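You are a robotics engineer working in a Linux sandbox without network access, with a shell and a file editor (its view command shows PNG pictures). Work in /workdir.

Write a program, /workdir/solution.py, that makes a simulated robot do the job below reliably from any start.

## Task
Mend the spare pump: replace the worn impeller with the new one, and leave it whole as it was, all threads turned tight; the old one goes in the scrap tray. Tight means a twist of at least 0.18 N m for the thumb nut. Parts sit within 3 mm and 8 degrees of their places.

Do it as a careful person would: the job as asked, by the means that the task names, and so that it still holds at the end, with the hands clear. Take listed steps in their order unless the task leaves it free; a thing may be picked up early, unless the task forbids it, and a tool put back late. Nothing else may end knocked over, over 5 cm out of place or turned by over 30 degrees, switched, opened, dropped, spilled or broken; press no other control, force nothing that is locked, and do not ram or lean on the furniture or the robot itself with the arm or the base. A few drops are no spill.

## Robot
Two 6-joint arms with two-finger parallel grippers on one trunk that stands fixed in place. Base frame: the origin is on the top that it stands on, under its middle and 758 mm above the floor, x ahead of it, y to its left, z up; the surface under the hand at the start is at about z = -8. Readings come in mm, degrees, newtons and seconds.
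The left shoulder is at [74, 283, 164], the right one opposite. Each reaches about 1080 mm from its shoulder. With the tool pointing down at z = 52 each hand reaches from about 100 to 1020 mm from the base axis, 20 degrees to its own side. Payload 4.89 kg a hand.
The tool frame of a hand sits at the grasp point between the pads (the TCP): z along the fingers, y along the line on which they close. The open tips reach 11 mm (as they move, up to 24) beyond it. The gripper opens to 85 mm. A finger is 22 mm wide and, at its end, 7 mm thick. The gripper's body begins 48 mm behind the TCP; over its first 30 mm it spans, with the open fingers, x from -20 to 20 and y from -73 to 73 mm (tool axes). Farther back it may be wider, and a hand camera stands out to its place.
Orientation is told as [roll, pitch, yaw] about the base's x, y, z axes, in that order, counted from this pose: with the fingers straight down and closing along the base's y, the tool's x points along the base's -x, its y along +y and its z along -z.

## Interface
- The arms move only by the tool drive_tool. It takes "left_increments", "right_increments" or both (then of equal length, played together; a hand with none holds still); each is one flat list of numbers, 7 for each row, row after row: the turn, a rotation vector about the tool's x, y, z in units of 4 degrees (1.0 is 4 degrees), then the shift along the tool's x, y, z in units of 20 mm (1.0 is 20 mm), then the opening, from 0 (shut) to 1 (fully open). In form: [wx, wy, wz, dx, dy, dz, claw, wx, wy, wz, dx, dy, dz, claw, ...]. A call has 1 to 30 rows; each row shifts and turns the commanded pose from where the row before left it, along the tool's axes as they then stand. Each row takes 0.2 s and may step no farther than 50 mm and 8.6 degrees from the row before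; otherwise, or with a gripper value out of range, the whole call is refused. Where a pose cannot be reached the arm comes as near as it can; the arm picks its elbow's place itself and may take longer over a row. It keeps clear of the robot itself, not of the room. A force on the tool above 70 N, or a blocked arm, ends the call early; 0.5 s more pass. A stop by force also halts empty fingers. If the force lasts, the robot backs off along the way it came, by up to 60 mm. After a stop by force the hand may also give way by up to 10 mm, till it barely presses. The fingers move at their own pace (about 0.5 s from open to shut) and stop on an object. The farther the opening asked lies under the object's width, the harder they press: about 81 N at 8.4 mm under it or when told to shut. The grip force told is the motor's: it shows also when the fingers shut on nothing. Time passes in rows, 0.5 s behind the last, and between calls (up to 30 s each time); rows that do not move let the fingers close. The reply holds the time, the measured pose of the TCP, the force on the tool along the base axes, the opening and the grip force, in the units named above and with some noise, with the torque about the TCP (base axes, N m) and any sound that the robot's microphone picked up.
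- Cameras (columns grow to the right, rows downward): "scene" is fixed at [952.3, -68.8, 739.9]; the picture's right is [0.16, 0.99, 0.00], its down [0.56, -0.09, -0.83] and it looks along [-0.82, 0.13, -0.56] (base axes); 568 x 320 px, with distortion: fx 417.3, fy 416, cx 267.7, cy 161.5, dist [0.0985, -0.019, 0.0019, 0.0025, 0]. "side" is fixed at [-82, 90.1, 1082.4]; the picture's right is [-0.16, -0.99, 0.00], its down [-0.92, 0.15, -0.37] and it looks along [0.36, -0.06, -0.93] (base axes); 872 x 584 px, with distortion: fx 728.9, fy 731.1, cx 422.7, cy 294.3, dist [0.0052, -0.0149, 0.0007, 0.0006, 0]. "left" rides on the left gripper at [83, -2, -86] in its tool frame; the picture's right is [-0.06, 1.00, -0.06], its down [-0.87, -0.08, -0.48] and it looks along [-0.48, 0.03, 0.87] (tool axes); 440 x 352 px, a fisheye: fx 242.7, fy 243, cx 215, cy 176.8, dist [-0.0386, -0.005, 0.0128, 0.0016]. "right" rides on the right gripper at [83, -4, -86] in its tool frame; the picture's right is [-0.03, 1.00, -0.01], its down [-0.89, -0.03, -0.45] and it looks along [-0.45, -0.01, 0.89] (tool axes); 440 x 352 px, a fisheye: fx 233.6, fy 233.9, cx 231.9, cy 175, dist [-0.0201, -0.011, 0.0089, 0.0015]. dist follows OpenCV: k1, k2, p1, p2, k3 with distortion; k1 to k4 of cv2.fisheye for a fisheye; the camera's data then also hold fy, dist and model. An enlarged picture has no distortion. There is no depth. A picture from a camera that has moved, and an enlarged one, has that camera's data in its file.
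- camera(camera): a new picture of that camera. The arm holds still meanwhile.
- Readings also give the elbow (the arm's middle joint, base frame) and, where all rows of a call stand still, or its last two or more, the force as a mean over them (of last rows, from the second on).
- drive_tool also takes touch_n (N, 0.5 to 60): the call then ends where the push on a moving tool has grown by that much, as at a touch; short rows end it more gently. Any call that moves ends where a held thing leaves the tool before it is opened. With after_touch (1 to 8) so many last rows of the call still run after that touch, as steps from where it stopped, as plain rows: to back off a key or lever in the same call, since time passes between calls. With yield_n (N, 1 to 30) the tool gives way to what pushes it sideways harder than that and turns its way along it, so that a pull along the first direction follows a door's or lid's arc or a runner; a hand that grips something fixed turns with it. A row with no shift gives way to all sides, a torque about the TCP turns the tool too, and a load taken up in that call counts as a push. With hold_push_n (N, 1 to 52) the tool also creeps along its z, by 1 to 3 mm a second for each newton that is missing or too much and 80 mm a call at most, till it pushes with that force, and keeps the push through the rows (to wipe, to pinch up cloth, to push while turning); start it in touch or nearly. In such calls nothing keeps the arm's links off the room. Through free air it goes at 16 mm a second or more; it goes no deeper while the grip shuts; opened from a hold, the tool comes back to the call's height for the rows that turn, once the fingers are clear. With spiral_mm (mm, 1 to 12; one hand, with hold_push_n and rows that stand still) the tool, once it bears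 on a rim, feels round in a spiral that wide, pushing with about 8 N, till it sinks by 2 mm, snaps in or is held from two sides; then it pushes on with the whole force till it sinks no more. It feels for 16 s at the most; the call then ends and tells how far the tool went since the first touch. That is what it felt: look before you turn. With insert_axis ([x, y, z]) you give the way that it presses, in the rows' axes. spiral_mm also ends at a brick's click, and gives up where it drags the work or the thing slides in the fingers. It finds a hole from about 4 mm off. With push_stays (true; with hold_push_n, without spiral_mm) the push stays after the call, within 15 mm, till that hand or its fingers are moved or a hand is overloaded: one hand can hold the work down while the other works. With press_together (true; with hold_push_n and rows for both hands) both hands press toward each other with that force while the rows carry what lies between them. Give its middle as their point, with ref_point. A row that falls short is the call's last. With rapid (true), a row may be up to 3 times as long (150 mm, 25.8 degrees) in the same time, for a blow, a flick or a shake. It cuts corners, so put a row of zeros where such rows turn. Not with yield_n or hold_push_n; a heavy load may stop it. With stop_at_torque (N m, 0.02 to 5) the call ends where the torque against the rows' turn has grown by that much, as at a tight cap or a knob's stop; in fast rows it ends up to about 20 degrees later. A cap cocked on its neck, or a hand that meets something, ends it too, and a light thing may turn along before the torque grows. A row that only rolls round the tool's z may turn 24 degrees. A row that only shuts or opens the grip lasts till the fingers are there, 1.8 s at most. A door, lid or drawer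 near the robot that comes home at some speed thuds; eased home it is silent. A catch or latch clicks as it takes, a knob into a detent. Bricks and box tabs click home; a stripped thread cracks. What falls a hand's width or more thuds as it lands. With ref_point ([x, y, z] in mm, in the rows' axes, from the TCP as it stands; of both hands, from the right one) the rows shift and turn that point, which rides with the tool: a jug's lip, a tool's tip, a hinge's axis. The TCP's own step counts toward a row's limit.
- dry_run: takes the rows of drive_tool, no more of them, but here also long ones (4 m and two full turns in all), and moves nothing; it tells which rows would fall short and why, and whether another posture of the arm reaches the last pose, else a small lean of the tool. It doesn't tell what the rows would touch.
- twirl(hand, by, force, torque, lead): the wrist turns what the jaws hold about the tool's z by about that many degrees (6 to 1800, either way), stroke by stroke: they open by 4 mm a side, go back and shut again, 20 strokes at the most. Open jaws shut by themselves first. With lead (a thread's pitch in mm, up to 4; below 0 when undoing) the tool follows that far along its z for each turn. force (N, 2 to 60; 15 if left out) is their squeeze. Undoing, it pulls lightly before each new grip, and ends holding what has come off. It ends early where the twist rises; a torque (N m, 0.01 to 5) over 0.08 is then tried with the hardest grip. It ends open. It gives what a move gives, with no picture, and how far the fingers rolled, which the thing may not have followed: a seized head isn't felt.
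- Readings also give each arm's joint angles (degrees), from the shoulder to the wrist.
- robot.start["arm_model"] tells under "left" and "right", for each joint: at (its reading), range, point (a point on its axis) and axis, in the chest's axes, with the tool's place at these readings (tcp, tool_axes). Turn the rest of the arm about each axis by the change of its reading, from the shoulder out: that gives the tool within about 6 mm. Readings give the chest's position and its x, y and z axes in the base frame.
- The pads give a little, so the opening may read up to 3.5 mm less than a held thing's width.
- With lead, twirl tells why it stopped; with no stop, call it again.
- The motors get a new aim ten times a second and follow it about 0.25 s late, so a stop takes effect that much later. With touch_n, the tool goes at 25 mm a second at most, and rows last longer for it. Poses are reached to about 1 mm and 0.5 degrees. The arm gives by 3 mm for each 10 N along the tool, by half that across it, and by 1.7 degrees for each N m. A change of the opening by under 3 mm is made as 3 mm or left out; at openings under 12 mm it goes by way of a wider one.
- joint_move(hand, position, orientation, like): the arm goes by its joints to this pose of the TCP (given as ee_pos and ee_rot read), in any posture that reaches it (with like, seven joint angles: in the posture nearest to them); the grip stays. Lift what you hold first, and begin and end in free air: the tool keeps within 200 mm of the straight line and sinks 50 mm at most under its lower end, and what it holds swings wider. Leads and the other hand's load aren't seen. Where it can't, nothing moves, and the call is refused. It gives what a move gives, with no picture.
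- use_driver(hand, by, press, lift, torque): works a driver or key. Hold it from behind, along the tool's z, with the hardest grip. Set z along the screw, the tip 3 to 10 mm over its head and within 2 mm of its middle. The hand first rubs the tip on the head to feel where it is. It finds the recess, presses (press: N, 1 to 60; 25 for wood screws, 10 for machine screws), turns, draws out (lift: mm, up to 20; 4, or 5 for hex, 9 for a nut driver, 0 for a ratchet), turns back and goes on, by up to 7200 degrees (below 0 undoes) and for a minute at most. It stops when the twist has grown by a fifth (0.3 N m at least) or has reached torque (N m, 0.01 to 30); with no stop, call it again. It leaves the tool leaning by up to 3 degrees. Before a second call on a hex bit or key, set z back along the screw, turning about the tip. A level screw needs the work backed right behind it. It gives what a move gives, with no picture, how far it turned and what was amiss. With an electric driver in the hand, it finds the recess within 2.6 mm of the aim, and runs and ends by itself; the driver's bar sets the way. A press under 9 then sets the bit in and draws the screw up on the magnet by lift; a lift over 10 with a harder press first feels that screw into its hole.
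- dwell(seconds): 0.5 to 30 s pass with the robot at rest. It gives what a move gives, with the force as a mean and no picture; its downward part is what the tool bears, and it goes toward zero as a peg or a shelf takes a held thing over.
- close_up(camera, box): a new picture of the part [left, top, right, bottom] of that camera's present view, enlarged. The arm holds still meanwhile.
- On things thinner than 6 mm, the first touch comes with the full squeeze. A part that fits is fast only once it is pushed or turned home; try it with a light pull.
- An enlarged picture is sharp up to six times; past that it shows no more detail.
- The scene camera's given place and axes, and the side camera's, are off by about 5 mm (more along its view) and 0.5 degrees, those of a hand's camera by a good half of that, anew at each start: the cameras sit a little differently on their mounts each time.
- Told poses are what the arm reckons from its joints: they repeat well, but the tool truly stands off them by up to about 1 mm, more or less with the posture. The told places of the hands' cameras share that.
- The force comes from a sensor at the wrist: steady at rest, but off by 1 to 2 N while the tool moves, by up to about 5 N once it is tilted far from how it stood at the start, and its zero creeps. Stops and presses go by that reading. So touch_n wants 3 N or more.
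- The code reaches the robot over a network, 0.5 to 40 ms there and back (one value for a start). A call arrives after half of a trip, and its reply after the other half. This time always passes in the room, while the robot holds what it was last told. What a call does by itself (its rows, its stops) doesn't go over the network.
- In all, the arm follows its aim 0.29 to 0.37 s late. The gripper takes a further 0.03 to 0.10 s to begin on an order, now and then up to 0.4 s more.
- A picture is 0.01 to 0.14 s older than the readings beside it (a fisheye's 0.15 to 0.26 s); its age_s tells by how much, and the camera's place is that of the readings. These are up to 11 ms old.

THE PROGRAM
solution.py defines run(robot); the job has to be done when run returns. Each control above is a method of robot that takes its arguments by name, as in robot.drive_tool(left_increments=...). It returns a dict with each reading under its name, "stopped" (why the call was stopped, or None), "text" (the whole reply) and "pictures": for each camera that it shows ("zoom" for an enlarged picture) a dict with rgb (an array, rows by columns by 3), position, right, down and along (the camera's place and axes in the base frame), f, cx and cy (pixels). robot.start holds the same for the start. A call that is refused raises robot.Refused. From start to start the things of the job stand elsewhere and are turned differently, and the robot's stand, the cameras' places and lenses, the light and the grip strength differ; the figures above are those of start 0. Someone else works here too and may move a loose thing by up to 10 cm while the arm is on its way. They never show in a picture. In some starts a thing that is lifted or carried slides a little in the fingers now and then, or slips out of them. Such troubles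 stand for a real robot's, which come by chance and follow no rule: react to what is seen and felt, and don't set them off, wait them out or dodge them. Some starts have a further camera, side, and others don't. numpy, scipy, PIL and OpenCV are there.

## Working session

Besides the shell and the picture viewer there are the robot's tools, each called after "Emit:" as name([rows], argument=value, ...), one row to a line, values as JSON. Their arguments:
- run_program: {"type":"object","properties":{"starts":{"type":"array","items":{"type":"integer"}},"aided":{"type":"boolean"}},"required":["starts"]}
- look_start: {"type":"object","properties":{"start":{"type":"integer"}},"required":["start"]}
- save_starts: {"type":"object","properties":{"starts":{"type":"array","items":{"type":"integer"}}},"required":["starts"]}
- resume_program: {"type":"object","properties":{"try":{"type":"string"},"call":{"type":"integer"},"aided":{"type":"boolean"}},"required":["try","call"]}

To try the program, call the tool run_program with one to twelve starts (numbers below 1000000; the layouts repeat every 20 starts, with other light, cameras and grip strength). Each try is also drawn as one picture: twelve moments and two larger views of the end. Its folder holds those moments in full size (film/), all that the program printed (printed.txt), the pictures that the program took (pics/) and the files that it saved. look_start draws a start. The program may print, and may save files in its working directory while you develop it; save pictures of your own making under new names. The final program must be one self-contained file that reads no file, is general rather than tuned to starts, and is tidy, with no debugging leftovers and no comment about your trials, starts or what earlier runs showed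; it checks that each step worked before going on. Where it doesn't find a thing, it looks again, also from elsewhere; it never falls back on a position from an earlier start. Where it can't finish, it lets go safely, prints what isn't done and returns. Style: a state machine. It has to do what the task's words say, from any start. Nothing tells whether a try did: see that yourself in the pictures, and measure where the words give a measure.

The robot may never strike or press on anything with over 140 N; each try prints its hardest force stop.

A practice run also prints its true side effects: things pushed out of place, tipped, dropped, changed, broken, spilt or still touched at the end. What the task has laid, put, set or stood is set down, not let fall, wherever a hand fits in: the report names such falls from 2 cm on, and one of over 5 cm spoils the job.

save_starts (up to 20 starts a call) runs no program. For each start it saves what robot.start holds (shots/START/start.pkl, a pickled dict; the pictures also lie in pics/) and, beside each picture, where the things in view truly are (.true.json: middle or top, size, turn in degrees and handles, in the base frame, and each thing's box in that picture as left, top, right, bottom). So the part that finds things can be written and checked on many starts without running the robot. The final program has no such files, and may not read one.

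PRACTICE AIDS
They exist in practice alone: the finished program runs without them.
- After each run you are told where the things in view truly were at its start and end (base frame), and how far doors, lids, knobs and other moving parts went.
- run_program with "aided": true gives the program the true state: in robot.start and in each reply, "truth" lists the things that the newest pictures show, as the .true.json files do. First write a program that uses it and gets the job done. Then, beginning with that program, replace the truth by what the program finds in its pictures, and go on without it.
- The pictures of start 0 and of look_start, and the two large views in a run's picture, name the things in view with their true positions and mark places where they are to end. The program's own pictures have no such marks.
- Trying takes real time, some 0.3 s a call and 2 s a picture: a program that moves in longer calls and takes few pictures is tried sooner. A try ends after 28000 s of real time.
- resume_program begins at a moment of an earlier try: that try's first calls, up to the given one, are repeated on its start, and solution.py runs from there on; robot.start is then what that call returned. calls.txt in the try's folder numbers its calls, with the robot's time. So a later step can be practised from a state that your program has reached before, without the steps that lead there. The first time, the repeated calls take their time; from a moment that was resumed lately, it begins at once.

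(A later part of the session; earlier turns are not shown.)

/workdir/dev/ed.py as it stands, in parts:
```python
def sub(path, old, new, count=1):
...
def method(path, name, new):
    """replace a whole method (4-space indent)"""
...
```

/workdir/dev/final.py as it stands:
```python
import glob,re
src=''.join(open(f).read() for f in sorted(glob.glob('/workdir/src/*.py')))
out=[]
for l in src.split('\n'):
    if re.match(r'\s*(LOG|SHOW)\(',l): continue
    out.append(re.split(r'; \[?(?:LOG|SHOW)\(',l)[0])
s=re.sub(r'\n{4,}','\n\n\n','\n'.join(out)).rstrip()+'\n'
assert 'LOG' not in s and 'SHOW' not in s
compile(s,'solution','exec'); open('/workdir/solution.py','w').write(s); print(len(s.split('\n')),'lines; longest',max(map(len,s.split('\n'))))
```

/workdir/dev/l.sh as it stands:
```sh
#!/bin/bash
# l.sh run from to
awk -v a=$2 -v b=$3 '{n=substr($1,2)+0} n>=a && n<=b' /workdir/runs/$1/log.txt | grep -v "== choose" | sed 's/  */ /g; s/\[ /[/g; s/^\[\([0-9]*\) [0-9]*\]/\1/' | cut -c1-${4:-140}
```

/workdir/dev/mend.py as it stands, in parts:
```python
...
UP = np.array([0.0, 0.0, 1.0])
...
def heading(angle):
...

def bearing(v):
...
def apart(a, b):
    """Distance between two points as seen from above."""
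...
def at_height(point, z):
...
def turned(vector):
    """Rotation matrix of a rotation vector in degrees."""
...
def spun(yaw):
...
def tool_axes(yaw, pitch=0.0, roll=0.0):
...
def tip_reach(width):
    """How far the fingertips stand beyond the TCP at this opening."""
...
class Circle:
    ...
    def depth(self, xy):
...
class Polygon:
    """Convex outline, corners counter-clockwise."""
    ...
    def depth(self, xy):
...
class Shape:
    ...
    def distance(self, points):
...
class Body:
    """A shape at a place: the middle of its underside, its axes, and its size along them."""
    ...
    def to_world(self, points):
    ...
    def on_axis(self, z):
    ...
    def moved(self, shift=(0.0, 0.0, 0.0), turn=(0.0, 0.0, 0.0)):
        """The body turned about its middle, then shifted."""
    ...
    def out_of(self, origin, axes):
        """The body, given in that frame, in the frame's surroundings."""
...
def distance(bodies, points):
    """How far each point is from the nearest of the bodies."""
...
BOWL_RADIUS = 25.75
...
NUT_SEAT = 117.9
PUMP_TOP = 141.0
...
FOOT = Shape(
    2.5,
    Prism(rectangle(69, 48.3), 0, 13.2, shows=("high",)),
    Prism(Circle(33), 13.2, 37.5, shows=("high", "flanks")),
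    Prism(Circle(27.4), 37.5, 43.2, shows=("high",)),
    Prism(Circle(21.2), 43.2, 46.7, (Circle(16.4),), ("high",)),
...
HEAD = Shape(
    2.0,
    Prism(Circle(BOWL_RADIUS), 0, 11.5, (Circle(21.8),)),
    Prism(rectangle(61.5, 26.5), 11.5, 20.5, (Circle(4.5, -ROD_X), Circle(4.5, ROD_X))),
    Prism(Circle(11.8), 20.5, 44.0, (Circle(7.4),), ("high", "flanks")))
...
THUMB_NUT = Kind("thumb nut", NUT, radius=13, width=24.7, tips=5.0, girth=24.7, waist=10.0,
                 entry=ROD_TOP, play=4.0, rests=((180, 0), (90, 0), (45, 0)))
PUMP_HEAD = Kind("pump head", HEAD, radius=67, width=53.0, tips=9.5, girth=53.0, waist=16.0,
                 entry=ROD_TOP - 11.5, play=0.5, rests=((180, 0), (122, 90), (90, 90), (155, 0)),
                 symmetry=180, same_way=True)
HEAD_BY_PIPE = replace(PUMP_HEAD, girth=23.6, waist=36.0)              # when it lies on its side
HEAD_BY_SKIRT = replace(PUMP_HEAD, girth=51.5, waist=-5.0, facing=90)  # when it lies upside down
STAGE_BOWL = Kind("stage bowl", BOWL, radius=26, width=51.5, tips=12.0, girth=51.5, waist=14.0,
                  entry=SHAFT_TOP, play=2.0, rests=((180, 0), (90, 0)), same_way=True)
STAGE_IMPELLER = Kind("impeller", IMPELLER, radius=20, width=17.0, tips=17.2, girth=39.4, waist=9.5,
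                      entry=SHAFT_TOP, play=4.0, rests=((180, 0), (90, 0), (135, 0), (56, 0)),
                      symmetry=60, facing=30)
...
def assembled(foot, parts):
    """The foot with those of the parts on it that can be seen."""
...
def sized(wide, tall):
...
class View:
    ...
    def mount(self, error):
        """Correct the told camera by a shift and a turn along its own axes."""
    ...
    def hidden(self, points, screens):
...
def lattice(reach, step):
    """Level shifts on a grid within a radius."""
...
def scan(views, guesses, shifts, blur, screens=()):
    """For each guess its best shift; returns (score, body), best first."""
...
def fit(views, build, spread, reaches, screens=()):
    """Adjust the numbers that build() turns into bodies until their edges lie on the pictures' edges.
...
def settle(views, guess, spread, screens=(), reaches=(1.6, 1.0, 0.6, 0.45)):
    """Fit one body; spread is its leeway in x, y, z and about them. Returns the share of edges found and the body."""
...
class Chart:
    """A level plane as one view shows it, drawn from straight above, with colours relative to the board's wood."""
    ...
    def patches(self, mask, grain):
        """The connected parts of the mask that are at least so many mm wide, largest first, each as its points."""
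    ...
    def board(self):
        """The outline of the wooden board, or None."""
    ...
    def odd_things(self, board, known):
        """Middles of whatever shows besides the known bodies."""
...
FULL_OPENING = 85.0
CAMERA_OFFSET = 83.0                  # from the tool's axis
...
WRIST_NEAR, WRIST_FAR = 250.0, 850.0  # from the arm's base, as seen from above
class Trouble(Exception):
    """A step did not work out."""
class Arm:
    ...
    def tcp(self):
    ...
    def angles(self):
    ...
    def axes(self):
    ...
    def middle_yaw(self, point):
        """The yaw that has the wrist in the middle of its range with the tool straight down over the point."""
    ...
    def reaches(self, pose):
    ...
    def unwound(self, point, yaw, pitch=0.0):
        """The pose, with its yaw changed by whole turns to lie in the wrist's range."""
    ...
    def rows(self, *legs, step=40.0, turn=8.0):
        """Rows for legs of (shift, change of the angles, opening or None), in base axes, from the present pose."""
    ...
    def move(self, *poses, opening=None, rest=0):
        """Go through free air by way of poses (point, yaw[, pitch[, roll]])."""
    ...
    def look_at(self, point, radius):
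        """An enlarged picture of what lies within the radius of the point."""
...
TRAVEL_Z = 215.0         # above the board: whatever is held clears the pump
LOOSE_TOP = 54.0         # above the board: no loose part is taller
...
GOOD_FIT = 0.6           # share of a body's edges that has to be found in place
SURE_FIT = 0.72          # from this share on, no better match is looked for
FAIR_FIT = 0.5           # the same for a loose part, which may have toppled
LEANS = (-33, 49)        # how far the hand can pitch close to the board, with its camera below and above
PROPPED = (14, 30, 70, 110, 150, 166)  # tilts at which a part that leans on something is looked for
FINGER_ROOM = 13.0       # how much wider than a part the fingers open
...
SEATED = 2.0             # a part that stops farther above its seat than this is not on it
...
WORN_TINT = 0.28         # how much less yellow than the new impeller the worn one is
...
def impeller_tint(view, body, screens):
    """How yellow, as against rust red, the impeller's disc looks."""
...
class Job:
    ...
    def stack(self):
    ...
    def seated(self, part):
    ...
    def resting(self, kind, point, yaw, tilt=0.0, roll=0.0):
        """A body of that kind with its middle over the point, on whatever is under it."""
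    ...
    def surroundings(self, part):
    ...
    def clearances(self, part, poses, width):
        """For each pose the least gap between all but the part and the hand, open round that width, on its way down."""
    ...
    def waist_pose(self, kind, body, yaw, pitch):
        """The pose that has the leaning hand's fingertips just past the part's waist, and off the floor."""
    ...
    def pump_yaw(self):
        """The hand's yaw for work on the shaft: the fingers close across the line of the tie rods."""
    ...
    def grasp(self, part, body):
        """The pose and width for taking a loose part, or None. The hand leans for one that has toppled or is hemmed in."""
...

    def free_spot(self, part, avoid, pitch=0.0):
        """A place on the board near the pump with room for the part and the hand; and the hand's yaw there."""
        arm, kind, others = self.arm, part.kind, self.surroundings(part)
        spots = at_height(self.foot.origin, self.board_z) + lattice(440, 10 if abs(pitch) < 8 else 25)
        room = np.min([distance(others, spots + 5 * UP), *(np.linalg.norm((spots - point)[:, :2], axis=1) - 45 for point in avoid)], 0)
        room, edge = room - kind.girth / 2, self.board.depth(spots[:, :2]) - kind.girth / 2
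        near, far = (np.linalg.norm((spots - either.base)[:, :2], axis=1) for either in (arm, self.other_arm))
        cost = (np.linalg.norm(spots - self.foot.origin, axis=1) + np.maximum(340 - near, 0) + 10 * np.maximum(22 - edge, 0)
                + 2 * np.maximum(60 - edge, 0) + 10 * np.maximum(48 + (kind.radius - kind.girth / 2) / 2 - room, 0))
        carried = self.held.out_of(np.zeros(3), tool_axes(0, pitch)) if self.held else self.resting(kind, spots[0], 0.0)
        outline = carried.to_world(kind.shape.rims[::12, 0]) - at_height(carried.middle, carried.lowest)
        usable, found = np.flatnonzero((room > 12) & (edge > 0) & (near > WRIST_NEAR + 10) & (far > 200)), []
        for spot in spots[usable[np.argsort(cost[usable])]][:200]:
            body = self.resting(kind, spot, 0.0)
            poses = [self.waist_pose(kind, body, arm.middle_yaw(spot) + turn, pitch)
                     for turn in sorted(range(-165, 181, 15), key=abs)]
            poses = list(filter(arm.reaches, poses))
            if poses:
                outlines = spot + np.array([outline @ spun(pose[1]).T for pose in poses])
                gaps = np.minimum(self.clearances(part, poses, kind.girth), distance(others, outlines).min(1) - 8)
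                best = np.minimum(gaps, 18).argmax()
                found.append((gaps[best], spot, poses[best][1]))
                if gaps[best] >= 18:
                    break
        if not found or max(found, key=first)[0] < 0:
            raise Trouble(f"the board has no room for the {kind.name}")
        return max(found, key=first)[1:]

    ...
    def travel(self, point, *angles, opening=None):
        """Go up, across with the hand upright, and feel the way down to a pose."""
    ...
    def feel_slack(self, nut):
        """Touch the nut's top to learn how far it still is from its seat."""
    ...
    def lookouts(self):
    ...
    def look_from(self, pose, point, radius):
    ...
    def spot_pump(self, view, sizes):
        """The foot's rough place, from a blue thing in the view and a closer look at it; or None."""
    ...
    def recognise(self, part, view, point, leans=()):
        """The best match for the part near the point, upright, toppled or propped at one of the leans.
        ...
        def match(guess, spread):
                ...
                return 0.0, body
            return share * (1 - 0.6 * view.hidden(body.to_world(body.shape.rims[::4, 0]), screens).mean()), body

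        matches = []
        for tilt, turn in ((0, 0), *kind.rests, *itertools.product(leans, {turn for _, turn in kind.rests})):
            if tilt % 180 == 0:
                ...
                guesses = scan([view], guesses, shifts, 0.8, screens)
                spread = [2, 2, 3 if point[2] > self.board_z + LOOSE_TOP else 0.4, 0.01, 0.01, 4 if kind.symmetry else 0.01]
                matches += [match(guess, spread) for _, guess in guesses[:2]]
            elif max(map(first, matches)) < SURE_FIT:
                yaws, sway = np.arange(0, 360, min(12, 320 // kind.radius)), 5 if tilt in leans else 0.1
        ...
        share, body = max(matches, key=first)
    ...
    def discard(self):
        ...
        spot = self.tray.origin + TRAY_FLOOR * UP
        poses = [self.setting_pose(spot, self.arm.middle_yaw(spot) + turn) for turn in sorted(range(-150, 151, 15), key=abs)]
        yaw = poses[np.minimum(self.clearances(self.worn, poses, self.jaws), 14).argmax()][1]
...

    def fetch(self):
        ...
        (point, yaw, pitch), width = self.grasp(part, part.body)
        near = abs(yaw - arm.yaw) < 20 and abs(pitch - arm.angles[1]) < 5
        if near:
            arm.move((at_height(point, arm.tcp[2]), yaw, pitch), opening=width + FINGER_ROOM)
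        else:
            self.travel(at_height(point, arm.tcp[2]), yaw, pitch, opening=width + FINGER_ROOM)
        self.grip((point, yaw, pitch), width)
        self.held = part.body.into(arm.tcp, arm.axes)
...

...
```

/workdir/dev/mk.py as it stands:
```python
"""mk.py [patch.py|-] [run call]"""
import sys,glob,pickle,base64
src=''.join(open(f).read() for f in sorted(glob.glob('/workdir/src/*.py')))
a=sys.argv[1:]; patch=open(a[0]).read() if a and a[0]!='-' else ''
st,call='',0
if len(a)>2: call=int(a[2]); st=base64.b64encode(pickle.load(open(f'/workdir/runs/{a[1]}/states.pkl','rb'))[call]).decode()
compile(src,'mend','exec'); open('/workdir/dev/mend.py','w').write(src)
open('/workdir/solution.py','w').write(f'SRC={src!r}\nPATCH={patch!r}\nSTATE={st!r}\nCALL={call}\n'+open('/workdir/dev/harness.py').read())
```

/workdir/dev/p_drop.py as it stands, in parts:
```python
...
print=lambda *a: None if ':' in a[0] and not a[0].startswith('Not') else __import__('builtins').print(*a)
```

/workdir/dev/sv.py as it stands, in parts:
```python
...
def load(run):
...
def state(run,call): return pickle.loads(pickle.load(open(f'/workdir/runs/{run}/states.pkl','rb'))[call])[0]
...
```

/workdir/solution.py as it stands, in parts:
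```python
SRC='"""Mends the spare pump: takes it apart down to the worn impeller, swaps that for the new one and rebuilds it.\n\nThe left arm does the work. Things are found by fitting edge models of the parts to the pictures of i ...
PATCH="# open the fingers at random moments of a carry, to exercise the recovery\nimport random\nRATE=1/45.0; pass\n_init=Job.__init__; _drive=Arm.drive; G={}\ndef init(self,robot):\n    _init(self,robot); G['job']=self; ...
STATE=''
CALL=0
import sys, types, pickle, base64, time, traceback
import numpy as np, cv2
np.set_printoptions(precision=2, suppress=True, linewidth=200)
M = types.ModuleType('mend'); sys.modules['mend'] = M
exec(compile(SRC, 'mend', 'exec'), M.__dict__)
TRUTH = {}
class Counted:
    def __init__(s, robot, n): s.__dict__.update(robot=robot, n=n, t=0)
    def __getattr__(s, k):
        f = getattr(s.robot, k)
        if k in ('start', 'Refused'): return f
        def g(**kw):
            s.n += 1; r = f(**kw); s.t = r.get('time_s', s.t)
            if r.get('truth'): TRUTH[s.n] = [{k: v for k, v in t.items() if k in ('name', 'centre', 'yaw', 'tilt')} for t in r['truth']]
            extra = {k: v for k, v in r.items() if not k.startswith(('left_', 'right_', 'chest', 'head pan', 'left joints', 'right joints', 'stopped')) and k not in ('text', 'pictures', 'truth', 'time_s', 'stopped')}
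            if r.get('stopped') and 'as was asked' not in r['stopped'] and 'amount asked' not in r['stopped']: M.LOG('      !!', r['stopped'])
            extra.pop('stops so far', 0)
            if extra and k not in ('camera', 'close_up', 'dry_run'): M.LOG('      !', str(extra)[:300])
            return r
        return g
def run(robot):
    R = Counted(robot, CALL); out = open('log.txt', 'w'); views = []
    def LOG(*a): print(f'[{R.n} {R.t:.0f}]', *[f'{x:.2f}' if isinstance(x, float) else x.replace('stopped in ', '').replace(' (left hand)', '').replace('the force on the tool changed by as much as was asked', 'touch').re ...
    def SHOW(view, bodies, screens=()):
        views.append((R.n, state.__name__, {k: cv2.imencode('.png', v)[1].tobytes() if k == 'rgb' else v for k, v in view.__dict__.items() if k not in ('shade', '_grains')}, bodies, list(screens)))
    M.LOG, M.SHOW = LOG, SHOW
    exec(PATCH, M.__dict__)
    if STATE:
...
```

```bash
cd /workdir && bash dev/l.sh 032_start69 377 430 110 | grep -v "recognise 0.[0-4]\|pump 4\|on pump\|askew\|== recover\|== find_lost"; python3 dev/tl.py 032_start69 "pump head" 4 8 377 470; bash dev/l.sh 031_start47 488 560 130 | grep -v "recognise 0.[0-4]\|pump 6\|on pump\|askew\|== recover\|== find_lost\|search"; python3 dev/tl.py 031_start47 "thumb nut" 2 3 438 500 | cut -c1-300; python3 dev/sv.py 4 280 031_start47 446 448 480 484; ls runs/032_start69/film
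```

```text
383 search [336.84 -110.54 28.59] [[396, -231], [549, -373], [542, -250], [512, -120], [531, -99]]
384 recognise 0.77 [379.15 -221.07 28.59] -166.37 180.00 []
387 recognise 0.67 [378.92 -221.49 28.5 ] -165.63 180.00 []
387 == fetch pump head
390 recognise 0.65 [378.65 -221.4 28.49] 14.14 180.00 [(155, 50)]
393 grip [-0.02 0.63 0.5 ] [0.24 -0.99 0.58] 0.08 53.90
393 == set_aside pump head
396 in hand 0.64 [1.38 -1.46 1.24] 111.35 -3.13 slid 0.82 [1.33 0.15 1.2 ] 111.42 w -0.42
396 SLID
398 put [343.68 247.12 5.99] 0.54 111.51 [-67.7 48.9 0.3]
399 == fetch pump head
402 recognise 0.80 [343.91 250.94 28.43] -167.44 122.80 []
404 TROUBLE the fingers met something on their way to the pump head
411 search [343.91 250.94 28.43] [[349, 244], [537, -139]]
412 recognise 0.87 [344.49 251.09 28.31] -164.74 123.28 []
415 recognise 0.78 [344.21 250.81 28.55] -164.87 123.11 []
415 == fetch pump head
418 recognise 0.80 [344.27 250.87 28.37] -164.77 123.10 []
420 TROUBLE the fingers met something on their way to the pump head
427 search [344.27 250.87 28.37] [[349, 244], [509, -32]]
428 recognise 0.88 [344.62 251.01 28.4 ] -164.73 123.30 []
380 find_lost 378,-221,29 t177 y-168 | 394 set_aside 345,248,204 t111 y-159 | 395 set_aside 343,249,86 t111 y-159 | 397 set_aside 344,247,45 t112 y-160 | 398 set_aside 344,247,35 t112 y-160 | 399 set_aside 344,251,29 t123 y-165
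488 recognise 0.51 [268.29 -198.51 149.29] -94.93 88.20 [(45, 36), (45, 38)]
517 recognise 0.69 [276.08 -146.02 149.62] -146.02 0.00 [(180, 62)]
519 recognise 0.54 [276.77 -145.54 147.95] -146.02 0.00 [(45, 42), (45, 45), (45, 46), (90, 39), (90, 41), (90, 43), (180, 47)]
522 grip [-0.07 0.54 0.91] [1.25 1.08 1.02] -0.81 51.90
522 == start_thread thumb nut
531 in hand 0.25 [-0.32 0.24 -0.02] 0.13 -0.00 slid 0.72 [2.15 0.15 -1.36] 12.74 w -0.81
531 SLID
531 TROUBLE the thumb nut has slid in the fingers
532 == set_aside thumb nut
535 in hand 0.81 [-0. -0.22 0.01] 0.92 0.00 slid 0.82 [0.27 -0.23 -0.16] 1.42 w -0.81
537 put [276.15 6.89 4.39] -0.43 1.15 [-45.2 -13.4 0. ]
538 == fetch thumb nut
541 recognise 0.79 [276.21 6.94 12.3 ] -135.58 0.00 []
544 grip [-0.21 0.06 0.66] [0.1 -0.18 0.67] -0.81 51.50
544 == start_thread thumb nut
549 in hand 0.72 [-0.66 0.09 -0.08] 0.13 0.00 slid 0.69 [-0.83 0.16 0.01] 0.62 w -0.81
551 nut touch 10.23
552 first None 5.74
553 pull 6.26 5.74
555 == run_down thumb nut
557 pump 7 0.80 [-0.16 0.12 0.04] -0.32
439 find_lost 276,-145,148 t12 y-96 | 439 find_lost 272,-193,128 t0 y123
00_1004s.png
01_1058s.png
02_1120s.png
03_1120s.png
04_1179s.png
05_1242s.png
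06_1315s.png
07_1385s.png
08_1461s.png
09_1461s.png
10_1542s.png
11_1604s.png
```

View /workdir/pics/v.png

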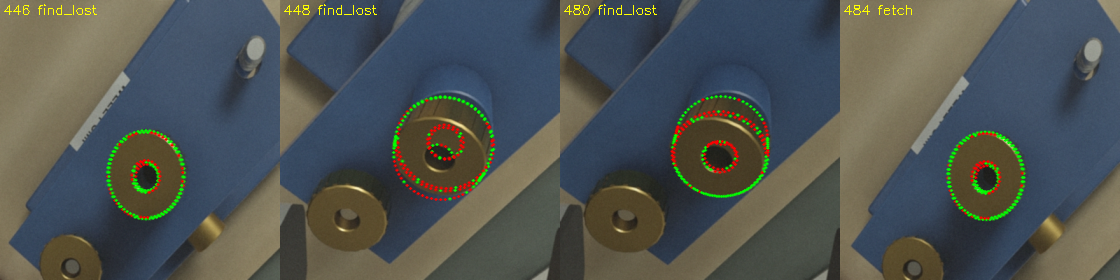

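```bash
cd /workdir && python3 - <<'E'
import sys; sys.path.insert(0,'dev')
from ed import *
sub('f_job','''                spread = [2, 2, 3 if point[2] > self.board_z + LOOSE_TOP else 0.4, 0.01, 0.01, 4 if kind.symmetry else 0.01]
                matches += [match(guess, spread) for _, guess in guesses[:2]]
''','''                leeway = (3, 10, 10) if point[2] > self.board_z + 2 * LOOSE_TOP else (0.4, 0.01, 0.01)
                matches += [match(guess, [2, 2, *leeway, 4 if kind.symmetry else 0.01]) for _, guess in guesses[:2]]
''')
sub('f_job','''        near = abs(yaw - arm.yaw) < 20 and abs(pitch - arm.angles[1]) < 5
        if near:
            arm.move((at_height(point, arm.tcp[2]), yaw, pitch), opening=width + FINGER_ROOM)
        else:
            self.travel(at_height(point, arm.tcp[2]), yaw, pitch, opening=width + FINGER_ROOM)
''','''        way = tool_axes(yaw, pitch)[:, 2] if part.kind is PUMP_HEAD else -UP  # a toppled head overhangs its pipe
        hover = point + (arm.tcp[2] - point[2]) * way / way[2], yaw, pitch
        if abs(yaw - arm.yaw) < 20 and abs(pitch - arm.angles[1]) < 5:
            arm.move(hover, opening=width + FINGER_ROOM)
        else:
            self.travel(*hover, opening=width + FINGER_ROOM)
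''')
E
python3 dev/mk.py - 029_start69 379; cat > /tmp/t4.py <<'E'
import sys,time; sys.path.insert(0,'/workdir/dev')
from sv import *
mend.LOG=lambda *a:None; mend.SHOW=lambda *a:None
job=state('031_start47',438); K={k.name:k for k in (THUMB_NUT,PUMP_HEAD,STAGE_BOWL,STAGE_IMPELLER)}
for p in [*job.parts,job.spare,*job.loose]: p.kind=K[p.kind.name]
for n,s,v,b,sc in load('031_start47'):
    if n in (446,448,480,484,488):
        sh,body=job.recognise(job.part,v,b[0].middle if n!=488 else job.seated(job.stack[-1]).top); print(n,round(sh,2),body.middle,round(body.tilt))
E
python3 /tmp/t4.py
```

```text
446 0.74 [ 275.81 -146.39  149.49] 1
448 0.87 [ 276.49 -144.98  149.25] 12
480 0.85 [ 276.5  -144.87  149.08] 12
484 0.75 [ 276.07 -146.34  149.55] 2
488 0.51 [ 268.29 -198.54  149.3 ] 88
```

Emit:
resume_program(try="029_start69", call=379, aided=true)

```text
start 69: the program ran to its end; ended at 1595 s after 166 calls; force stops 0; side effects: none; picture: runs/033_start69/film.png
truly, at the start (base frame, mm): spare pump foot middle [319.0, -28.0, 73.0], turned -78.0 degrees; impeller middle [252.0, 221.0, 19.0], turned -84.0 degrees; stage bowl middle [319.0, -28.0, 67.0], turned -78.0 degrees; stage bowl middle [319.0, -28.0, 95.0], turned -78.0 degrees; pump head middle [319.0, -28.0, 128.0], turned -78.0 degrees; thumb nut middle [308.0, 21.0, 135.0], turned -78.0 degrees; thumb nut middle [329.0, -77.0, 135.0], turned -78.0 degrees; scrap top [288.0, -260.0, 10.0], turned 94.0 degrees; spare pump leaflet middle [618.0, -238.0, 127.0], turned -85.0 degrees; pump parts board middle [318.0, 49.0, 2.0], turned -86.0 degrees
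truly, at the end (base frame, mm): spare pump foot middle [319.0, -28.0, 73.0], turned -78.0 degrees; stage bowl middle [319.0, -28.0, 67.0], turned -85.0 degrees; impeller middle [319.0, -28.0, 91.0], turned -76.0 degrees; stage bowl middle [319.0, -29.0, 95.0], turned -92.0 degrees; pump head middle [348.0, 252.0, 29.0], turned -163.0 degrees; thumb nut middle [284.0, 87.0, 14.0], turned -64.0 degrees; thumb nut middle [359.0, 121.0, 14.0], turned -87.0 degrees; worn impeller middle [288.0, -261.0, 23.0], turned -151.0 degrees; scrap top [288.0, -261.0, 10.0], turned 94.0 degrees; pump parts board middle [318.0, 48.0, 2.0], turned -86.0 degrees
fetch: the fingers met something on their way to the pump head
fetch: the fingers met something on their way to the pump head
fetch: the fingers met something on their way to the pump head
fetch: the fingers met something on their way to the pump head
fetch: the fingers met something on their way to the pump head
fetch: the fingers met something on their way to the pump head
fetch: the fingers met something on their way to the pump head
fetch: the fingers met something on their way to the pump head
fetch: the fingers met something on their way to the pump head
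Not done: the pump is not whole; the thumb nuts are not tight
END ok 545
```

```bash
cd /workdir && grep -n "^ *40[1-6]\b\|^ *2[2-7]\b" runs/033_start69/calls.txt | cut -c1-260 | tail -8; bash dev/l.sh 033_start69 399 406; cat > /tmp/t5.py <<'E'
import sys,time; sys.path.insert(0,'/workdir/dev')
from sv import *
S=pickle.load(open('/workdir/runs/033_start69/states.pkl','rb')); print(sorted(S)[:10])
job=state('033_start69',sorted(S)[4]); K={k.name:k for k in (THUMB_NUT,PUMP_HEAD,STAGE_BOWL,STAGE_IMPELLER)}
for p in [*job.parts,job.spare,*job.loose]: p.kind=K[p.kind.name]
b=job.part.body; print(b.middle,b.axes[:,2],job.grasp(job.part,b),job.arm.tcp,job.arm.angles,job.arm.force)
for yaw in (bearing(b.axes[:,2]),bearing(b.axes[:,2])+180):
  for pitch in (-33,49,-20,30):
    p=job.waist_pose(HEAD_BY_PIPE,b,yaw,pitch); print(round(yaw),pitch,pitch*(heading(yaw)@b.axes[:,2])>-5,job.arm.reaches(p),job.clearances(job.part,[p],23.6),tool_axes(yaw,pitch)[:,2], apart(p[0]-242*tool_axes(yaw,pitch)[:,2],job.arm.base))
E
python3 /tmp/t5.py
```

```text
26:26 69.1 s drive_tool
27:27 69.1 s close_up
401:401 1089.1 s drive_tool
402:402 1089.2 s close_up
403:403 1098.3 s drive_tool
404:404 1101.1 s drive_tool
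405:405 1102.2 s drive_tool
406:406 1108.5 s drive_tool
399 == fetch pump head
402 recognise 0.89 [345.09 254.01 28.44] -162.27 123.19 []
404 TROUBLE the fingers met something on their way to the pump head
404 == recover pump head
[379, 387, 393, 399, 404, 407, 415, 420, 423, 431]
[345.09 254.01  28.44] [-0.26  0.8  -0.55] ((array([340.43, 268.57,  39.04]), -72.24656656145862, -10), np.float64(24.526365099045332)) [338.5 274.5  77.7] [-72.1 -10.1   0.1] [ 0.1 -0.4  1.5]
108 -33 False True [15.79] [-0.17  0.52 -0.84] 435.0180975386473
108 49 True False [-14.63] [ 0.23 -0.72 -0.66] 223.77620195989118
108 -20 False True [43.91] [-0.1   0.33 -0.94] 390.4230957807801
108 30 True False [-4.51] [ 0.15 -0.48 -0.87] 243.443008752498
288 -33 True False [-6.05] [ 0.17 -0.52 -0.84] 238.7813609651542
288 49 False True [36.63] [-0.23  0.72 -0.66] 483.0110409816812
288 -20 True False [2.46] [ 0.1  -0.33 -0.94] 263.43232397975845
288 30 False True [47.97] [-0.15  0.48 -0.87] 425.0311841100289
```

```bash
cd /workdir && python3 - <<'E'
import sys; sys.path.insert(0,'dev')
from ed import *
method('f_job','free_spot','''
    def open_places(self, part, avoid, spacing):
        """Places on the board for the part, best first: near the pump, but off the edges and the other things."""
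        kind = part.kind
        spots = at_height(self.foot.origin, self.board_z) + lattice(440, spacing)
        own_base, other_base, *avoided = (np.linalg.norm((spots - point)[:, :2], axis=1)
                                          for point in (self.arm.base, self.other_arm.base, *avoid))
        room = np.min([distance(self.surroundings(part), spots + 5 * UP), *np.subtract(avoided, 45)], 0) - kind.girth / 2
        edge = self.board.depth(spots[:, :2]) - kind.girth / 2
        wanted = 48 + (kind.radius - kind.girth / 2) / 2
        cost = (np.linalg.norm(spots - self.foot.origin, axis=1) + np.maximum(340 - own_base, 0)
                + 10 * np.maximum(22 - edge, 0) + 2 * np.maximum(60 - edge, 0) + 10 * np.maximum(wanted - room, 0))
        usable = (room > 12) & (edge > 0) & (own_base > WRIST_NEAR + 10) & (other_base > 200)
        return spots[usable][np.argsort(cost[usable])][:200]

    def free_spot(self, part, avoid, pitch=0.0):
        """A place with room for the part and the hand, and the hand's yaw there.

        A part that has to be righted further wants room for the hand to lean the other way, too.
        """
        arm, kind, others, found = self.arm, part.kind, self.surroundings(part), []
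        carried = self.held.out_of(np.zeros(3), tool_axes(0, pitch)) if self.held else self.seated(part)
        outline = carried.to_world(kind.shape.rims[::12, 0]) - at_height(carried.middle, carried.lowest)
        for spot in self.open_places(part, avoid, 10 if abs(pitch) < 8 else 25):
            body = self.resting(kind, spot, 0.0)
            poses = [self.waist_pose(kind, body, arm.middle_yaw(spot) + turn, pitch) for turn in TURNS]
            poses = list(filter(arm.reaches, poses))
            if not poses:
                continue
            outlines = spot + np.array([outline @ spun(pose[1]).T for pose in poses])
            gaps = np.minimum(self.clearances(part, poses, kind.girth), distance(others, outlines).min(1) - 8)
            if carried.tilt > 60:
                later = [arm.unwound(point, yaw + 180, pitch) for point, yaw, _ in poses]
                roomy = self.clearances(part, later, kind.girth) * list(map(arm.reaches, later))
                gaps = np.minimum(gaps, np.maximum(roomy, 8))
            best = np.minimum(gaps, 18).argmax()
            found.append((gaps[best], spot, poses[best][1]))
            if gaps[best] >= 18:
                break
        if not found or max(found, key=first)[0] < 0:
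            raise Trouble(f"the board has no room for the {kind.name}")
        return max(found, key=first)[1:]
''')
sub('f_job','''PROPPED = (''','''TURNS = sorted(range(-165, 181, 15), key=abs)  # of the wrist from its middle, in the order of preference
PROPPED = (''')
sub('f_job','''for turn in sorted(range(-150, 151, 15), key=abs)]''','''for turn in TURNS[:-3]]''')
E
python3 dev/mk.py - 029_start69 379
```

```text
(no output)
```

Emit:
resume_program(try="029_start69", call=379, aided=true)

```text
start 69: the program ran to its end; ended at 1608 s after 240 calls; force stops 0; side effects: none; picture: runs/034_start69/film.png
truly, at the start (base frame, mm): spare pump foot middle [319.0, -28.0, 73.0], turned -78.0 degrees; impeller middle [252.0, 221.0, 19.0], turned -84.0 degrees; stage bowl middle [319.0, -28.0, 67.0], turned -78.0 degrees; stage bowl middle [319.0, -28.0, 95.0], turned -78.0 degrees; pump head middle [319.0, -28.0, 128.0], turned -78.0 degrees; thumb nut middle [308.0, 21.0, 135.0], turned -78.0 degrees; thumb nut middle [329.0, -77.0, 135.0], turned -78.0 degrees; scrap top [288.0, -260.0, 10.0], turned 94.0 degrees; spare pump leaflet middle [618.0, -238.0, 127.0], turned -85.0 degrees; pump parts board middle [318.0, 49.0, 2.0], turned -86.0 degrees
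truly, at the end (base frame, mm): spare pump foot middle [319.0, -28.0, 73.0], turned -78.0 degrees; stage bowl middle [319.0, -28.0, 67.0], turned -84.0 degrees; impeller middle [319.0, -28.0, 91.0], turned -76.0 degrees; stage bowl middle [318.0, -28.0, 94.0], turned -92.0 degrees; pump head middle [318.0, -28.0, 128.0], turned 102.0 degrees; thumb nut middle [308.0, 20.0, 135.0], turned -148.0 degrees; thumb nut middle [329.0, -77.0, 135.0], turned -171.0 degrees; worn impeller middle [288.0, -261.0, 23.0], turned -151.0 degrees; scrap top [288.0, -261.0, 10.0], turned 94.0 degrees; pump parts board middle [318.0, 48.0, 2.0], turned -86.0 degrees
set_aside: the left hand did not get to [ 404. -146.  221.]: stopped in row 4 (left hand): the held thing left the tool; the commanded pose is now the measured one
END ok 619
```

```bash
cd /workdir && bash dev/l.sh 034_start69 387 460 110 | grep -v "recognise 0.[0-4]\|pump 4\|on pump\|askew\|== recover\|== find_lost"; python3 dev/tl.py 034_start69 "pump head" 20 15 377 470
```

```text
387 recognise 0.66 [378.92 -221.32 28.43] -165.57 180.00 []
387 == fetch pump head
390 recognise 0.65 [378.7 -221.47 28.47] 14.24 180.00 []
393 grip [0.23 -0.1 -0.18] [0.29 -0.15 0.05] 0.08 53.70
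393 == set_aside pump head
394 !! row 4: the held thing left the tool
394 TROUBLE the left hand did not get to [404. -146. 221.]: row 4: the held thing left the tool
400 search [378.83 -221.79 28.59] [[396, -218], [550, -373], [542, -246], [532, -110]]
401 recognise 0.78 [378.09 -222.64 28.67] -166.91 180.00 []
404 recognise 0.69 [378.41 -223.25 28.51] -165.02 180.00 []
404 == fetch pump head
407 recognise 0.66 [378.58 -223.45 28.43] 15.11 180.00 []
410 grip [-0. -0.11 0.25] [0.13 -0.26 0.17] 0.08 53.60
410 == set_aside pump head
413 in hand 0.61 [-0.05 0.38 0.01] 110.86 1.10 slid 0.75 [-0.53 0.53 1.3 ] 109.92 w 0.08
413 SLID
415 put [393.68 -177.88 5.99] 0.08 109.94 [70.8 49.2 0.6]
416 == fetch pump head
419 recognise 0.85 [391.78 -178.86 28.75] -18.33 123.07 []
422 grip [-0.42 -0.72 1.26] [0.73 -1.51 -0.57] 0.27 53.80
422 == set_aside pump head
427 in hand 0.98 [-0.03 0.51 0.05] 40.88 0.22 slid 0.98 [-0.55 0.52 0.89] 40.30 w 0.27
429 put [343.68 247.12 5.99] -0.05 40.89 [-68. 49.1 -0.5]
430 == fetch pump head
433 recognise 0.94 [352.21 226.13 28.73] -160.59 0.00 []
437 grip [-0.41 0.17 -0.06] [0.25 -0.39 -0.28] 0.62 54.10
442 in hand 0.88 [0.05 0.21 -0.14] 0.15 -0.06 slid 0.88 [0.13 0.13 -0.33] 0.41 w 0.62
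445 lowered row 16: touch 0.04 [1.3 -1.1 -2. ] [0.19, 0.2, 0.01]
446 pressed -0.06 [-0.92 -0.08 15.78] [0.29, 0.52, 0.0]
448 == check_height pump head
452 height 0.06
452 == fetch thumb nut
455 recognise 0.81 [359.5 120.87 14.33] -57.97 0.00 []
458 grip [-0.5 -1.37 0.45] [0.24 -0.09 0.35] -0.37 53.50
458 == start_thread thumb nut
460 pump 5 0.85 [-0.26 -0.29 -0.2 ] -0.32
380 find_lost 378,-221,29 t177 y-168 | 411 set_aside 395,-178,206 t110 y-17 | 412 set_aside 395,-179,85 t110 y-17 | 414 set_aside 395,-177,45 t111 y-17 | 416 set_aside 392,-179,29 t123 y-19 | 423 set_aside 345,246,198 t41 y-158 | 426 set_aside 344,247,95 t41 y-158 | 428 set_aside 344,247,51 t41 y-158 | 430 set_aside 352,226,29 t0 y-161 | 438 fit_on 337,-110,210 t0 y103 | 440 fit_on 319,-27,215 t0 y102 | 441 fit_on 319,-27,172 t0 y102 | 444 fit_on 318,-28,141 t1 y102
```

```bash
cd /workdir && python3 dev/final.py; python3 -m pyflakes solution.py 2>&1 | head; awk 'length>120{print NR": "length}' solution.py | wc -l; awk 'length>120{print $0}' solution.py
```

```text
1754 lines; longest 131
python3.13: No module named pyflakes
20
        return np.min([np.hypot(np.minimum(prism.outline.depth(points[..., :2]), 0), np.clip(z, prism.low, prism.high) - z)
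                  for z in np.linspace(prism.low + 1, prism.high - 1, 4 + int((prism.high - prism.low) / self.step / 2))]
        for patch in self.patches((cv2.blur(self.warmer, (5, 5)) > -0.09) & (self.lighter + self.redder > -0.9), 24)[:1]:
                rows.append([*(rotation / 4), *(before.T @ np.divide(shift, 20.0 * count)), self.opening / FULL_OPENING])
        """The pose and width for taking a loose part, or None. The hand leans for one that has toppled or is hemmed in."""
                       if pitch * (heading(yaw) @ body.axes[:, 2]) > -5], kind.girth) for pitch in (*LEANS, -20, 30, -10, 0)]
                best = np.argmax(gaps + [2 * (abs(pose[1] - arm.yaw) < 10) - 0.01 * abs(pose[1] - arm.yaw) for pose in poses])
        """The pose that has the held part, righted, with its lowest point at the spot's height and its middle over it."""
        room = np.min([distance(self.surroundings(part), spots + 5 * UP), *np.subtract(avoided, 45)], 0) - kind.girth / 2
        eye = at_height(arm.base, point[2] + above) + np.clip(apart(point, arm.base), WRIST_NEAR - 30, WRIST_FAR) * outward
        return self.look_from(max(((eye + CAMERA_OFFSET * heading(yaw), yaw) for yaw in yaws), key=arm.reaches), point, radius)
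        return [self.look_from((centre + 82 * UP, self.arm.middle_yaw(centre) + turn), centre, 74) for turn in (-120, 0, 120)]
        """Fit to the views the camera's mount, the pump's place and size, the nuts' heights and how the head is cocked."""
            head = head.moved(foot.axes @ [HEAD.height / 2 * rock, 0, BOWL_RADIUS * abs(rock)], numbers[15] * foot.axes[:, 1])
        """The foot as the views show it near its last place, or None. The topmost part may sit askew, or the next lie on it."""
        foot = foot or next(filter(None, (self.spot_pump(view, [self.foot.scale])[0] for view in self.lookouts())), None)
                rough = [settle([view], guess, [2, 2, 0.1, sway, sway, 8], reaches=(1.6, 0.8)) for _, guess in guesses[:16]]
                    matches.append(match(scan([view], rolled, lattice(0, 1), 0.5)[0][1], [2, 2, 1, 2 + sway, 2 + sway, 6]))
        """Bodies that look like the part from above: on the pump's head, round its last place, then all along the board."""
        ends = max(((corners[k] + corners[k + 1], corners[k - 1] + corners[k - 2]) for k in (0, 1)), key=lambda pair: apart(*pair))
```

```bash
cd /workdir && cat > /tmp/e6.py <<'E'
import sys; sys.path.insert(0,'/workdir/dev')
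from ed import *
sub('b_geometry','''        z = points[..., 2]
        return np.min([np.hypot(np.minimum(prism.outline.depth(points[..., :2]), 0), np.clip(z, prism.low, prism.high) - z)
''','''        xy, z = points[..., :2], points[..., 2]
        return np.min([np.hypot(np.minimum(prism.outline.depth(xy), 0), np.clip(z, prism.low, prism.high) - z)
''')
method('b_geometry','edges','''
    def edges(self, eye):
        """The rims, and in the same form the upright lines that bound round prisms as seen from the eye."""
        flanks = []
        for prism in self.prisms:
            heights = np.linspace(prism.low + 1, prism.high - 1, 4 + int((prism.high - prism.low) / self.step / 2))
            if "flanks" in prism.shows:
                flanks += [[(*xy, z), UP, (*out, 0.0)] for xy, out in prism.outline.flanks(eye[:2]) for z in heights]
        return np.vstack([self.rims, np.array(flanks, float).reshape(-1, 3, 3)])
''')
method('d_vision2','board','''
    def board(self):
        """The outline of the wooden board, or None."""
        wooden = (cv2.blur(self.warmer, (5, 5)) > -0.09) & (self.lighter + self.redder > -0.9)
        best, outline = 0, None
        for patch, yaw in itertools.product(self.patches(wooden, 24)[:1], range(90)):
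            own, spans = patch @ spun(yaw)[:, :2], []
            for column in own.T:
                counts, bounds = np.histogram(column, np.arange(-900, 900, 3 * self.CELL))
                full = np.flatnonzero(counts > 0.4 * counts.max())
                spans.append((bounds[full[0]], bounds[full[-1] + 1]))
            low, high = np.transpose(spans)
            cover = 2 * ((own > low) & (own < high)).all(1).sum() - np.prod(high - low) / self.CELL ** 2
            if cover > best and 160 < min(high - low) < 320 and 480 < max(high - low) < 900:
                corners = np.array([low, (high[0], low[1]), high, (low[0], high[1])])
                best, outline = cover, Polygon(corners @ spun(yaw)[:2, :2].T)
        return outline
''')
sub('e_arm','''                rows.append([*(rotation / 4), *(before.T @ np.divide(shift, 20.0 * count)), self.opening / FULL_OPENING])
''','''                rows.append([*(rotation / 4), *(before.T @ shift / count / 20), self.opening / FULL_OPENING])
''')
method('f_job','grasp','''
    def ways_to_take(self, kind, body):
        """Sets of poses for taking a loose part, best first, each with the part's width between the pads."""
        if kind is PUMP_HEAD:
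            kind = HEAD_BY_PIPE if 60 < body.tilt < 140 else HEAD_BY_SKIRT if body.tilt >= 160 else kind
        if 20 < body.tilt < 160:
            yaws = [bearing(body.axes[:, 2]) + turn for turn in (0, 180)]
        else:
            yaws = body.yaw + self.pump_yaw() - self.foot.yaw + kind.facing + np.arange(0, 360, kind.symmetry or 15)
        if body.tilt < 20:
            poses = [self.arm.unwound(self.grip_point(kind, body), yaw) for yaw in yaws]
            if kind.same_way:
                yield poses[:1], kind.width
            yield poses, kind.width
        for pitch in (15, 30, 45) if body.tilt < 20 else (*LEANS, -20, 30, -10, 0):
            righting = [yaw for yaw in yaws if body.tilt < 20 or pitch * (heading(yaw) @ body.axes[:, 2]) > -5]
            yield [self.waist_pose(kind, body, yaw, pitch) for yaw in righting], kind.girth
        if abs(body.tilt - 90) < 12:
            yield [self.waist_pose(kind, body, yaw + 90, 0) for yaw in yaws], kind.shape.height

    def grasp(self, part, body):
        """The pose and width for taking a loose part, or None. The hand leans if the part is toppled or hemmed in."""
        found = []
        for poses, width in self.ways_to_take(part.kind, body):
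            poses = list(filter(self.arm.reaches, poses))
            if poses:
                gaps = np.minimum(self.clearances(part, poses, width), 22)
                turns = np.abs([pose[1] - self.arm.yaw for pose in poses])
                best = np.argmax(gaps + 2 * (turns < 10) - 0.01 * turns)
                found.append((gaps[best], poses[best], width * self.foot.scale[0]))
                if gaps[best] > 2:
                    break
        return max(found, key=first)[1:] if found else None
''')
method('f_job','grip_point','''
    def grip_point(self, kind, body):
        return body.on_axis(kind.tips) + tip_reach(kind.width * self.foot.scale[0]) * UP
''')
sub('f_job','self.grip_point(nut, self.seated(nut))','self.grip_point(THUMB_NUT, self.seated(nut))')
sub('f_job','self.grip_point(part, body)','self.grip_point(part.kind, body)')
sub('f_job','''"""The pose that has the held part, righted, with its lowest point at the spot's height and its middle over it."""''','''"""The pose that has the held part, righted as far as it goes, resting on the spot."""''')
sub('f_job','''        room = np.min([distance(self.surroundings(part), spots + 5 * UP), *np.subtract(avoided, 45)], 0) - kind.girth / 2
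        edge = self.board.depth(spots[:, :2]) - kind.girth / 2
''','''        room = np.min([distance(self.surroundings(part), spots + 5 * UP), *np.subtract(avoided, 45)], 0)
        room, edge = room - kind.girth / 2, self.board.depth(spots[:, :2]) - kind.girth / 2
''')
method('f_job','look_down_on','''
    def look_down_on(self, point, radius, above):
        """A picture with the camera straight over the point, or as near to that as the arm gets."""
        arm = self.arm
        reach = np.clip(apart(point, arm.base), WRIST_NEAR - 30, WRIST_FAR)
        eye = at_height(arm.base, point[2] + above) + reach * heading(bearing(point - arm.base))
        poses = [(eye + CAMERA_OFFSET * heading(yaw), yaw) for yaw in arm.middle_yaw(eye) + np.array([0, 50, 100])]
        return self.look_from(max(poses, key=arm.reaches), point, radius)
''')
method('f_job','ring_of_views','''
    def ring_of_views(self):
        centre = self.foot.on_axis(NUT_SEAT)
        yaw = self.arm.middle_yaw(centre)
        return [self.look_from((centre + 82 * UP, yaw + turn), centre, 74) for turn in (-120, 0, 120)]
''')
method('f_job','calibrate','''
    def calibrate(self, above, ring, height):
        """Fit the camera's mount, the pump's place and size, the nuts' heights and the head's cock to the views."""
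        rough = [assembled(Body(FOOT, at_height(self.foot.origin, self.board_z), spun(self.foot.yaw + turn),
                                sized(wide, height / PUMP_TOP)), self.stack)
                 for turn in (-3, 0, 3) for wide in np.arange(0.88, 1.13, 0.04)]
        seen = [scan([view.mount(np.zeros(6))], rough, lattice(16, 1.5), 1.5)[0][1] for view in ring]
        origin, wide = np.mean([body.origin for body in seen], 0), np.mean([body.scale[0] for body in seen])
        yaw = bearing(sum(body.axes[:, 0] for body in seen))
        lens = np.mean([(origin - body.origin) @ view.axes for view, body in zip(ring, seen)], 0)

        def build(numbers):
            mount, slacks, shift, turn, (wider, taller, cock) = np.split(numbers, [6, 8, 10, 13])
            self.arm.mount_error = np.r_[lens, 0, 0, 0] + mount
            for view in (above, *ring):
                view.mount(self.arm.mount_error)
            self.nuts[0].slack, self.nuts[1].slack = 1 + slacks
            slope = math.radians(cock)
            tall = (height - (BOWL_RADIUS + 11) * abs(slope)) / PUMP_TOP
            foot = Body(FOOT, origin + [*shift, 0], turned(turn) @ spun(yaw), sized(wide + wider, tall + taller))
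            *below, head, first_nut, second_nut = assembled(foot, self.stack).whole
            lift = foot.axes @ [HEAD.height / 2 * slope, 0, BOWL_RADIUS * abs(slope)]
            return [*below, head.moved(lift, cock * foot.axes[:, 1]), first_nut, second_nut]

        spread = np.r_[(2.5, 2.5, 5, 0.4, 0.4, 0.4), (1.5, 1.5), (2, 2), (0.2, 0.2, 2), (0.04, 0.002, 1.5)]
        numbers, share = fit([above, *ring], build, spread, (4, 2.5, 1.6, 1.0, 0.6))
        self.foot = build(numbers)[0]
        LOG("calib", share, self.foot.origin, self.foot.yaw, self.foot.tilt, self.foot.scale[1:] * 100, self.arm.mount_error, 1 + numbers[6:8], numbers[15], height); [SHOW(view, build(numbers)) for view in (above, *ring)]
        if share < 0.7:
            raise Trouble("the views of the pump do not agree")
''')
sub('f_job','''"""The foot as the views show it near its last place, or None. The topmost part may sit askew, or the next lie on it."""''','''"""The foot as the views show it near its last place, or None.

        The topmost part may sit askew, or the next one may have fallen onto it.
        """''')
sub('f_job','''        foot = foot or next(filter(None, (self.spot_pump(view, [self.foot.scale])[0] for view in self.lookouts())), None)
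''','''        from_afar = (self.spot_pump(lookout, [self.foot.scale])[0] for lookout in self.lookouts())
        foot = foot or next(filter(None, from_afar), None)
''')
method('f_job','recognise','''
    def guesses_at(self, part, view, point, tilt, turn, sway):
        """Likely bodies of the part near the point at about that tilt, each with its leeway for a fit."""
        kind = part.kind
        rolls = np.arange(0, kind.symmetry or 1, 5) - kind.symmetry / 2
        shifts = lattice(23, 1.0) * max(1.0, kind.radius / 40)
        if tilt % 180 == 0:
            leeway = (3, 10, 10) if point[2] > self.board_z + 2 * LOOSE_TOP else (0.4, 0.01, 0.01)
            guesses = [self.resting(kind, point, part.body.yaw + roll, tilt) for roll in rolls]
            for _, guess in scan([view], guesses, shifts, 0.8, self.surroundings(part))[:2]:
                yield guess, [2, 2, *leeway, 4 if kind.symmetry else 0.01]
            return
        guesses = [self.resting(kind, point, yaw, tilt, turn) for yaw in range(0, 360, min(12, 320 // kind.radius))]
        rough = [settle([view], guess, [2, 2, 0.1, sway, sway, 8], reaches=(1.6, 0.8))
                 for _, guess in scan([view], guesses, shifts, 0.6)[:16]]
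        for _, guess in sorted(rough, key=first, reverse=True)[:3]:
            rolled = [guess.moved(turn=roll * guess.axes[:, 2]) for roll in rolls]
            yield scan([view], rolled, lattice(0, 1), 0.5)[0][1], [2, 2, 1, 2 + sway, 2 + sway, 6]

    def recognise(self, part, view, point, leans=()):
        """The best match for the part near the point, upright, toppled or propped at one of the leans.

        Returns the share of its edges that was found, and its body.
        """
        kind, screens, matches = part.kind, self.surroundings(part), []
        twins = [other.middle for other in screens if other.shape is kind.shape]
        for tilt, turn in ((0, 0), *kind.rests, *itertools.product(leans, {turn for _, turn in kind.rests})):
            if tilt % 180 and max(map(first, matches)) >= SURE_FIT:
                break
            for guess, spread in self.guesses_at(part, view, point, tilt, turn, 5 if tilt in leans else 0.1):
                share, body = settle([view], guess, spread, screens)
                unseen = view.hidden(body.to_world(body.shape.rims[::4, 0]), screens).mean()
                new = all(np.linalg.norm(twin - body.middle) > 9 for twin in twins)
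                matches.append((new * share * (1 - 0.6 * unseen), body))
        share, body = max(matches, key=first)
        if kind is STAGE_IMPELLER and self.worn and share > FAIR_FIT:
            rusty = impeller_tint(view, body, screens) < self.worn.tint + 0.6 * WORN_TINT; LOG("  rusty", rusty, impeller_tint(view, body, screens) - self.worn.tint)
            share *= rusty == (part is self.worn)
        LOG("  recognise", share, body.middle, body.yaw, body.tilt, sorted({(round(b.tilt / 5) * 5, round(100 * s)) for s, b in matches if s > share - .15 > .3 and abs(b.tilt - body.tilt) > 9})); SHOW(view, [body], screens)
        return share, body
''')
method('f_job','sightings','''
    def sightings_on_head(self, nut):
        """Bodies that look like the nut on the head's pipe, on the other nut or on the head's plate."""
        tops = [self.seated(part).top for part in self.stack if part.kind is PUMP_HEAD or part in self.nuts]
        for point in (*tops, *self.foot.to_world([(x, 0, NUT_SEAT + 8) for x in (-30, 30)])):
            share, body = self.recognise(nut, self.look_down_on(point, 40, 90), point)
            if share > FAIR_FIT:
                yield body

    def sightings(self, part, tries, leans):
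        """Bodies that look like the part from above: round its last place, then all along the board."""
        last, middle = part.body.middle, self.board.corners.mean(0)
        stations = [middle + share * max(self.board.sides, key=np.linalg.norm) for share in (-0.3, 0.0, 0.3)]
        for station in [last, *sorted(stations, key=lambda station: apart(station, last))]:
            view = self.look_down_on(at_height(station, self.board_z), 210, TRAVEL_Z + 30)
            points = Chart(view, self.board_z + 10).odd_things(self.board, self.surroundings(part))
            LOG("  search", station, np.round(points)[:, :2].astype(int).tolist() if points else None); SHOW(view, self.surroundings(part))
            points.sort(key=lambda point: apart(point, last) - 3 * min(self.board.depth(point[:2]), 0))
            matches = []
            for point in points[:tries]:
                matches.append(self.recognise(part, self.arm.look_at(point, part.kind.radius + 30), point, leans))
                if matches[-1][0] > SURE_FIT:
                    break
            yield from (body for share, body in sorted(matches, key=first, reverse=True)
                        if share > (FAIR_FIT if self.board.depth(body.middle[:2]) > -10 else GOOD_FIT) - 0.05)
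''')
sub('f_job','''        for body in itertools.chain(self.sightings(part, 6, ()), self.sightings(part, 4, PROPPED)):
''','''        on_head = self.sightings_on_head(part) if part in self.nuts else ()
        for body in itertools.chain(on_head, self.sightings(part, 6, ()), self.sightings(part, 4, PROPPED)):
''')
sub('f_job','''        numbers, share = fit([view], lambda n: swung''','''        numbers, _ = fit([view], lambda n: swung''')
sub('f_job','''round(turn + numbers[0], 1), share, arm.force''','''round(turn + numbers[0], 1), _, arm.force''')
sub('f_job','''        for self.part in self.nuts:
            self.feel_slack(self.part)
            if self.part.slack > SEATED:
''','''        for nut in self.nuts:
            self.part = nut
            self.feel_slack(nut)
            if nut.slack > SEATED:
''')
E
python3 /tmp/e6.py && python3 dev/final.py && awk 'length>120{print $0}' solution.py; python3 dev/mk.py -
```

```text
1774 lines; longest 120
```

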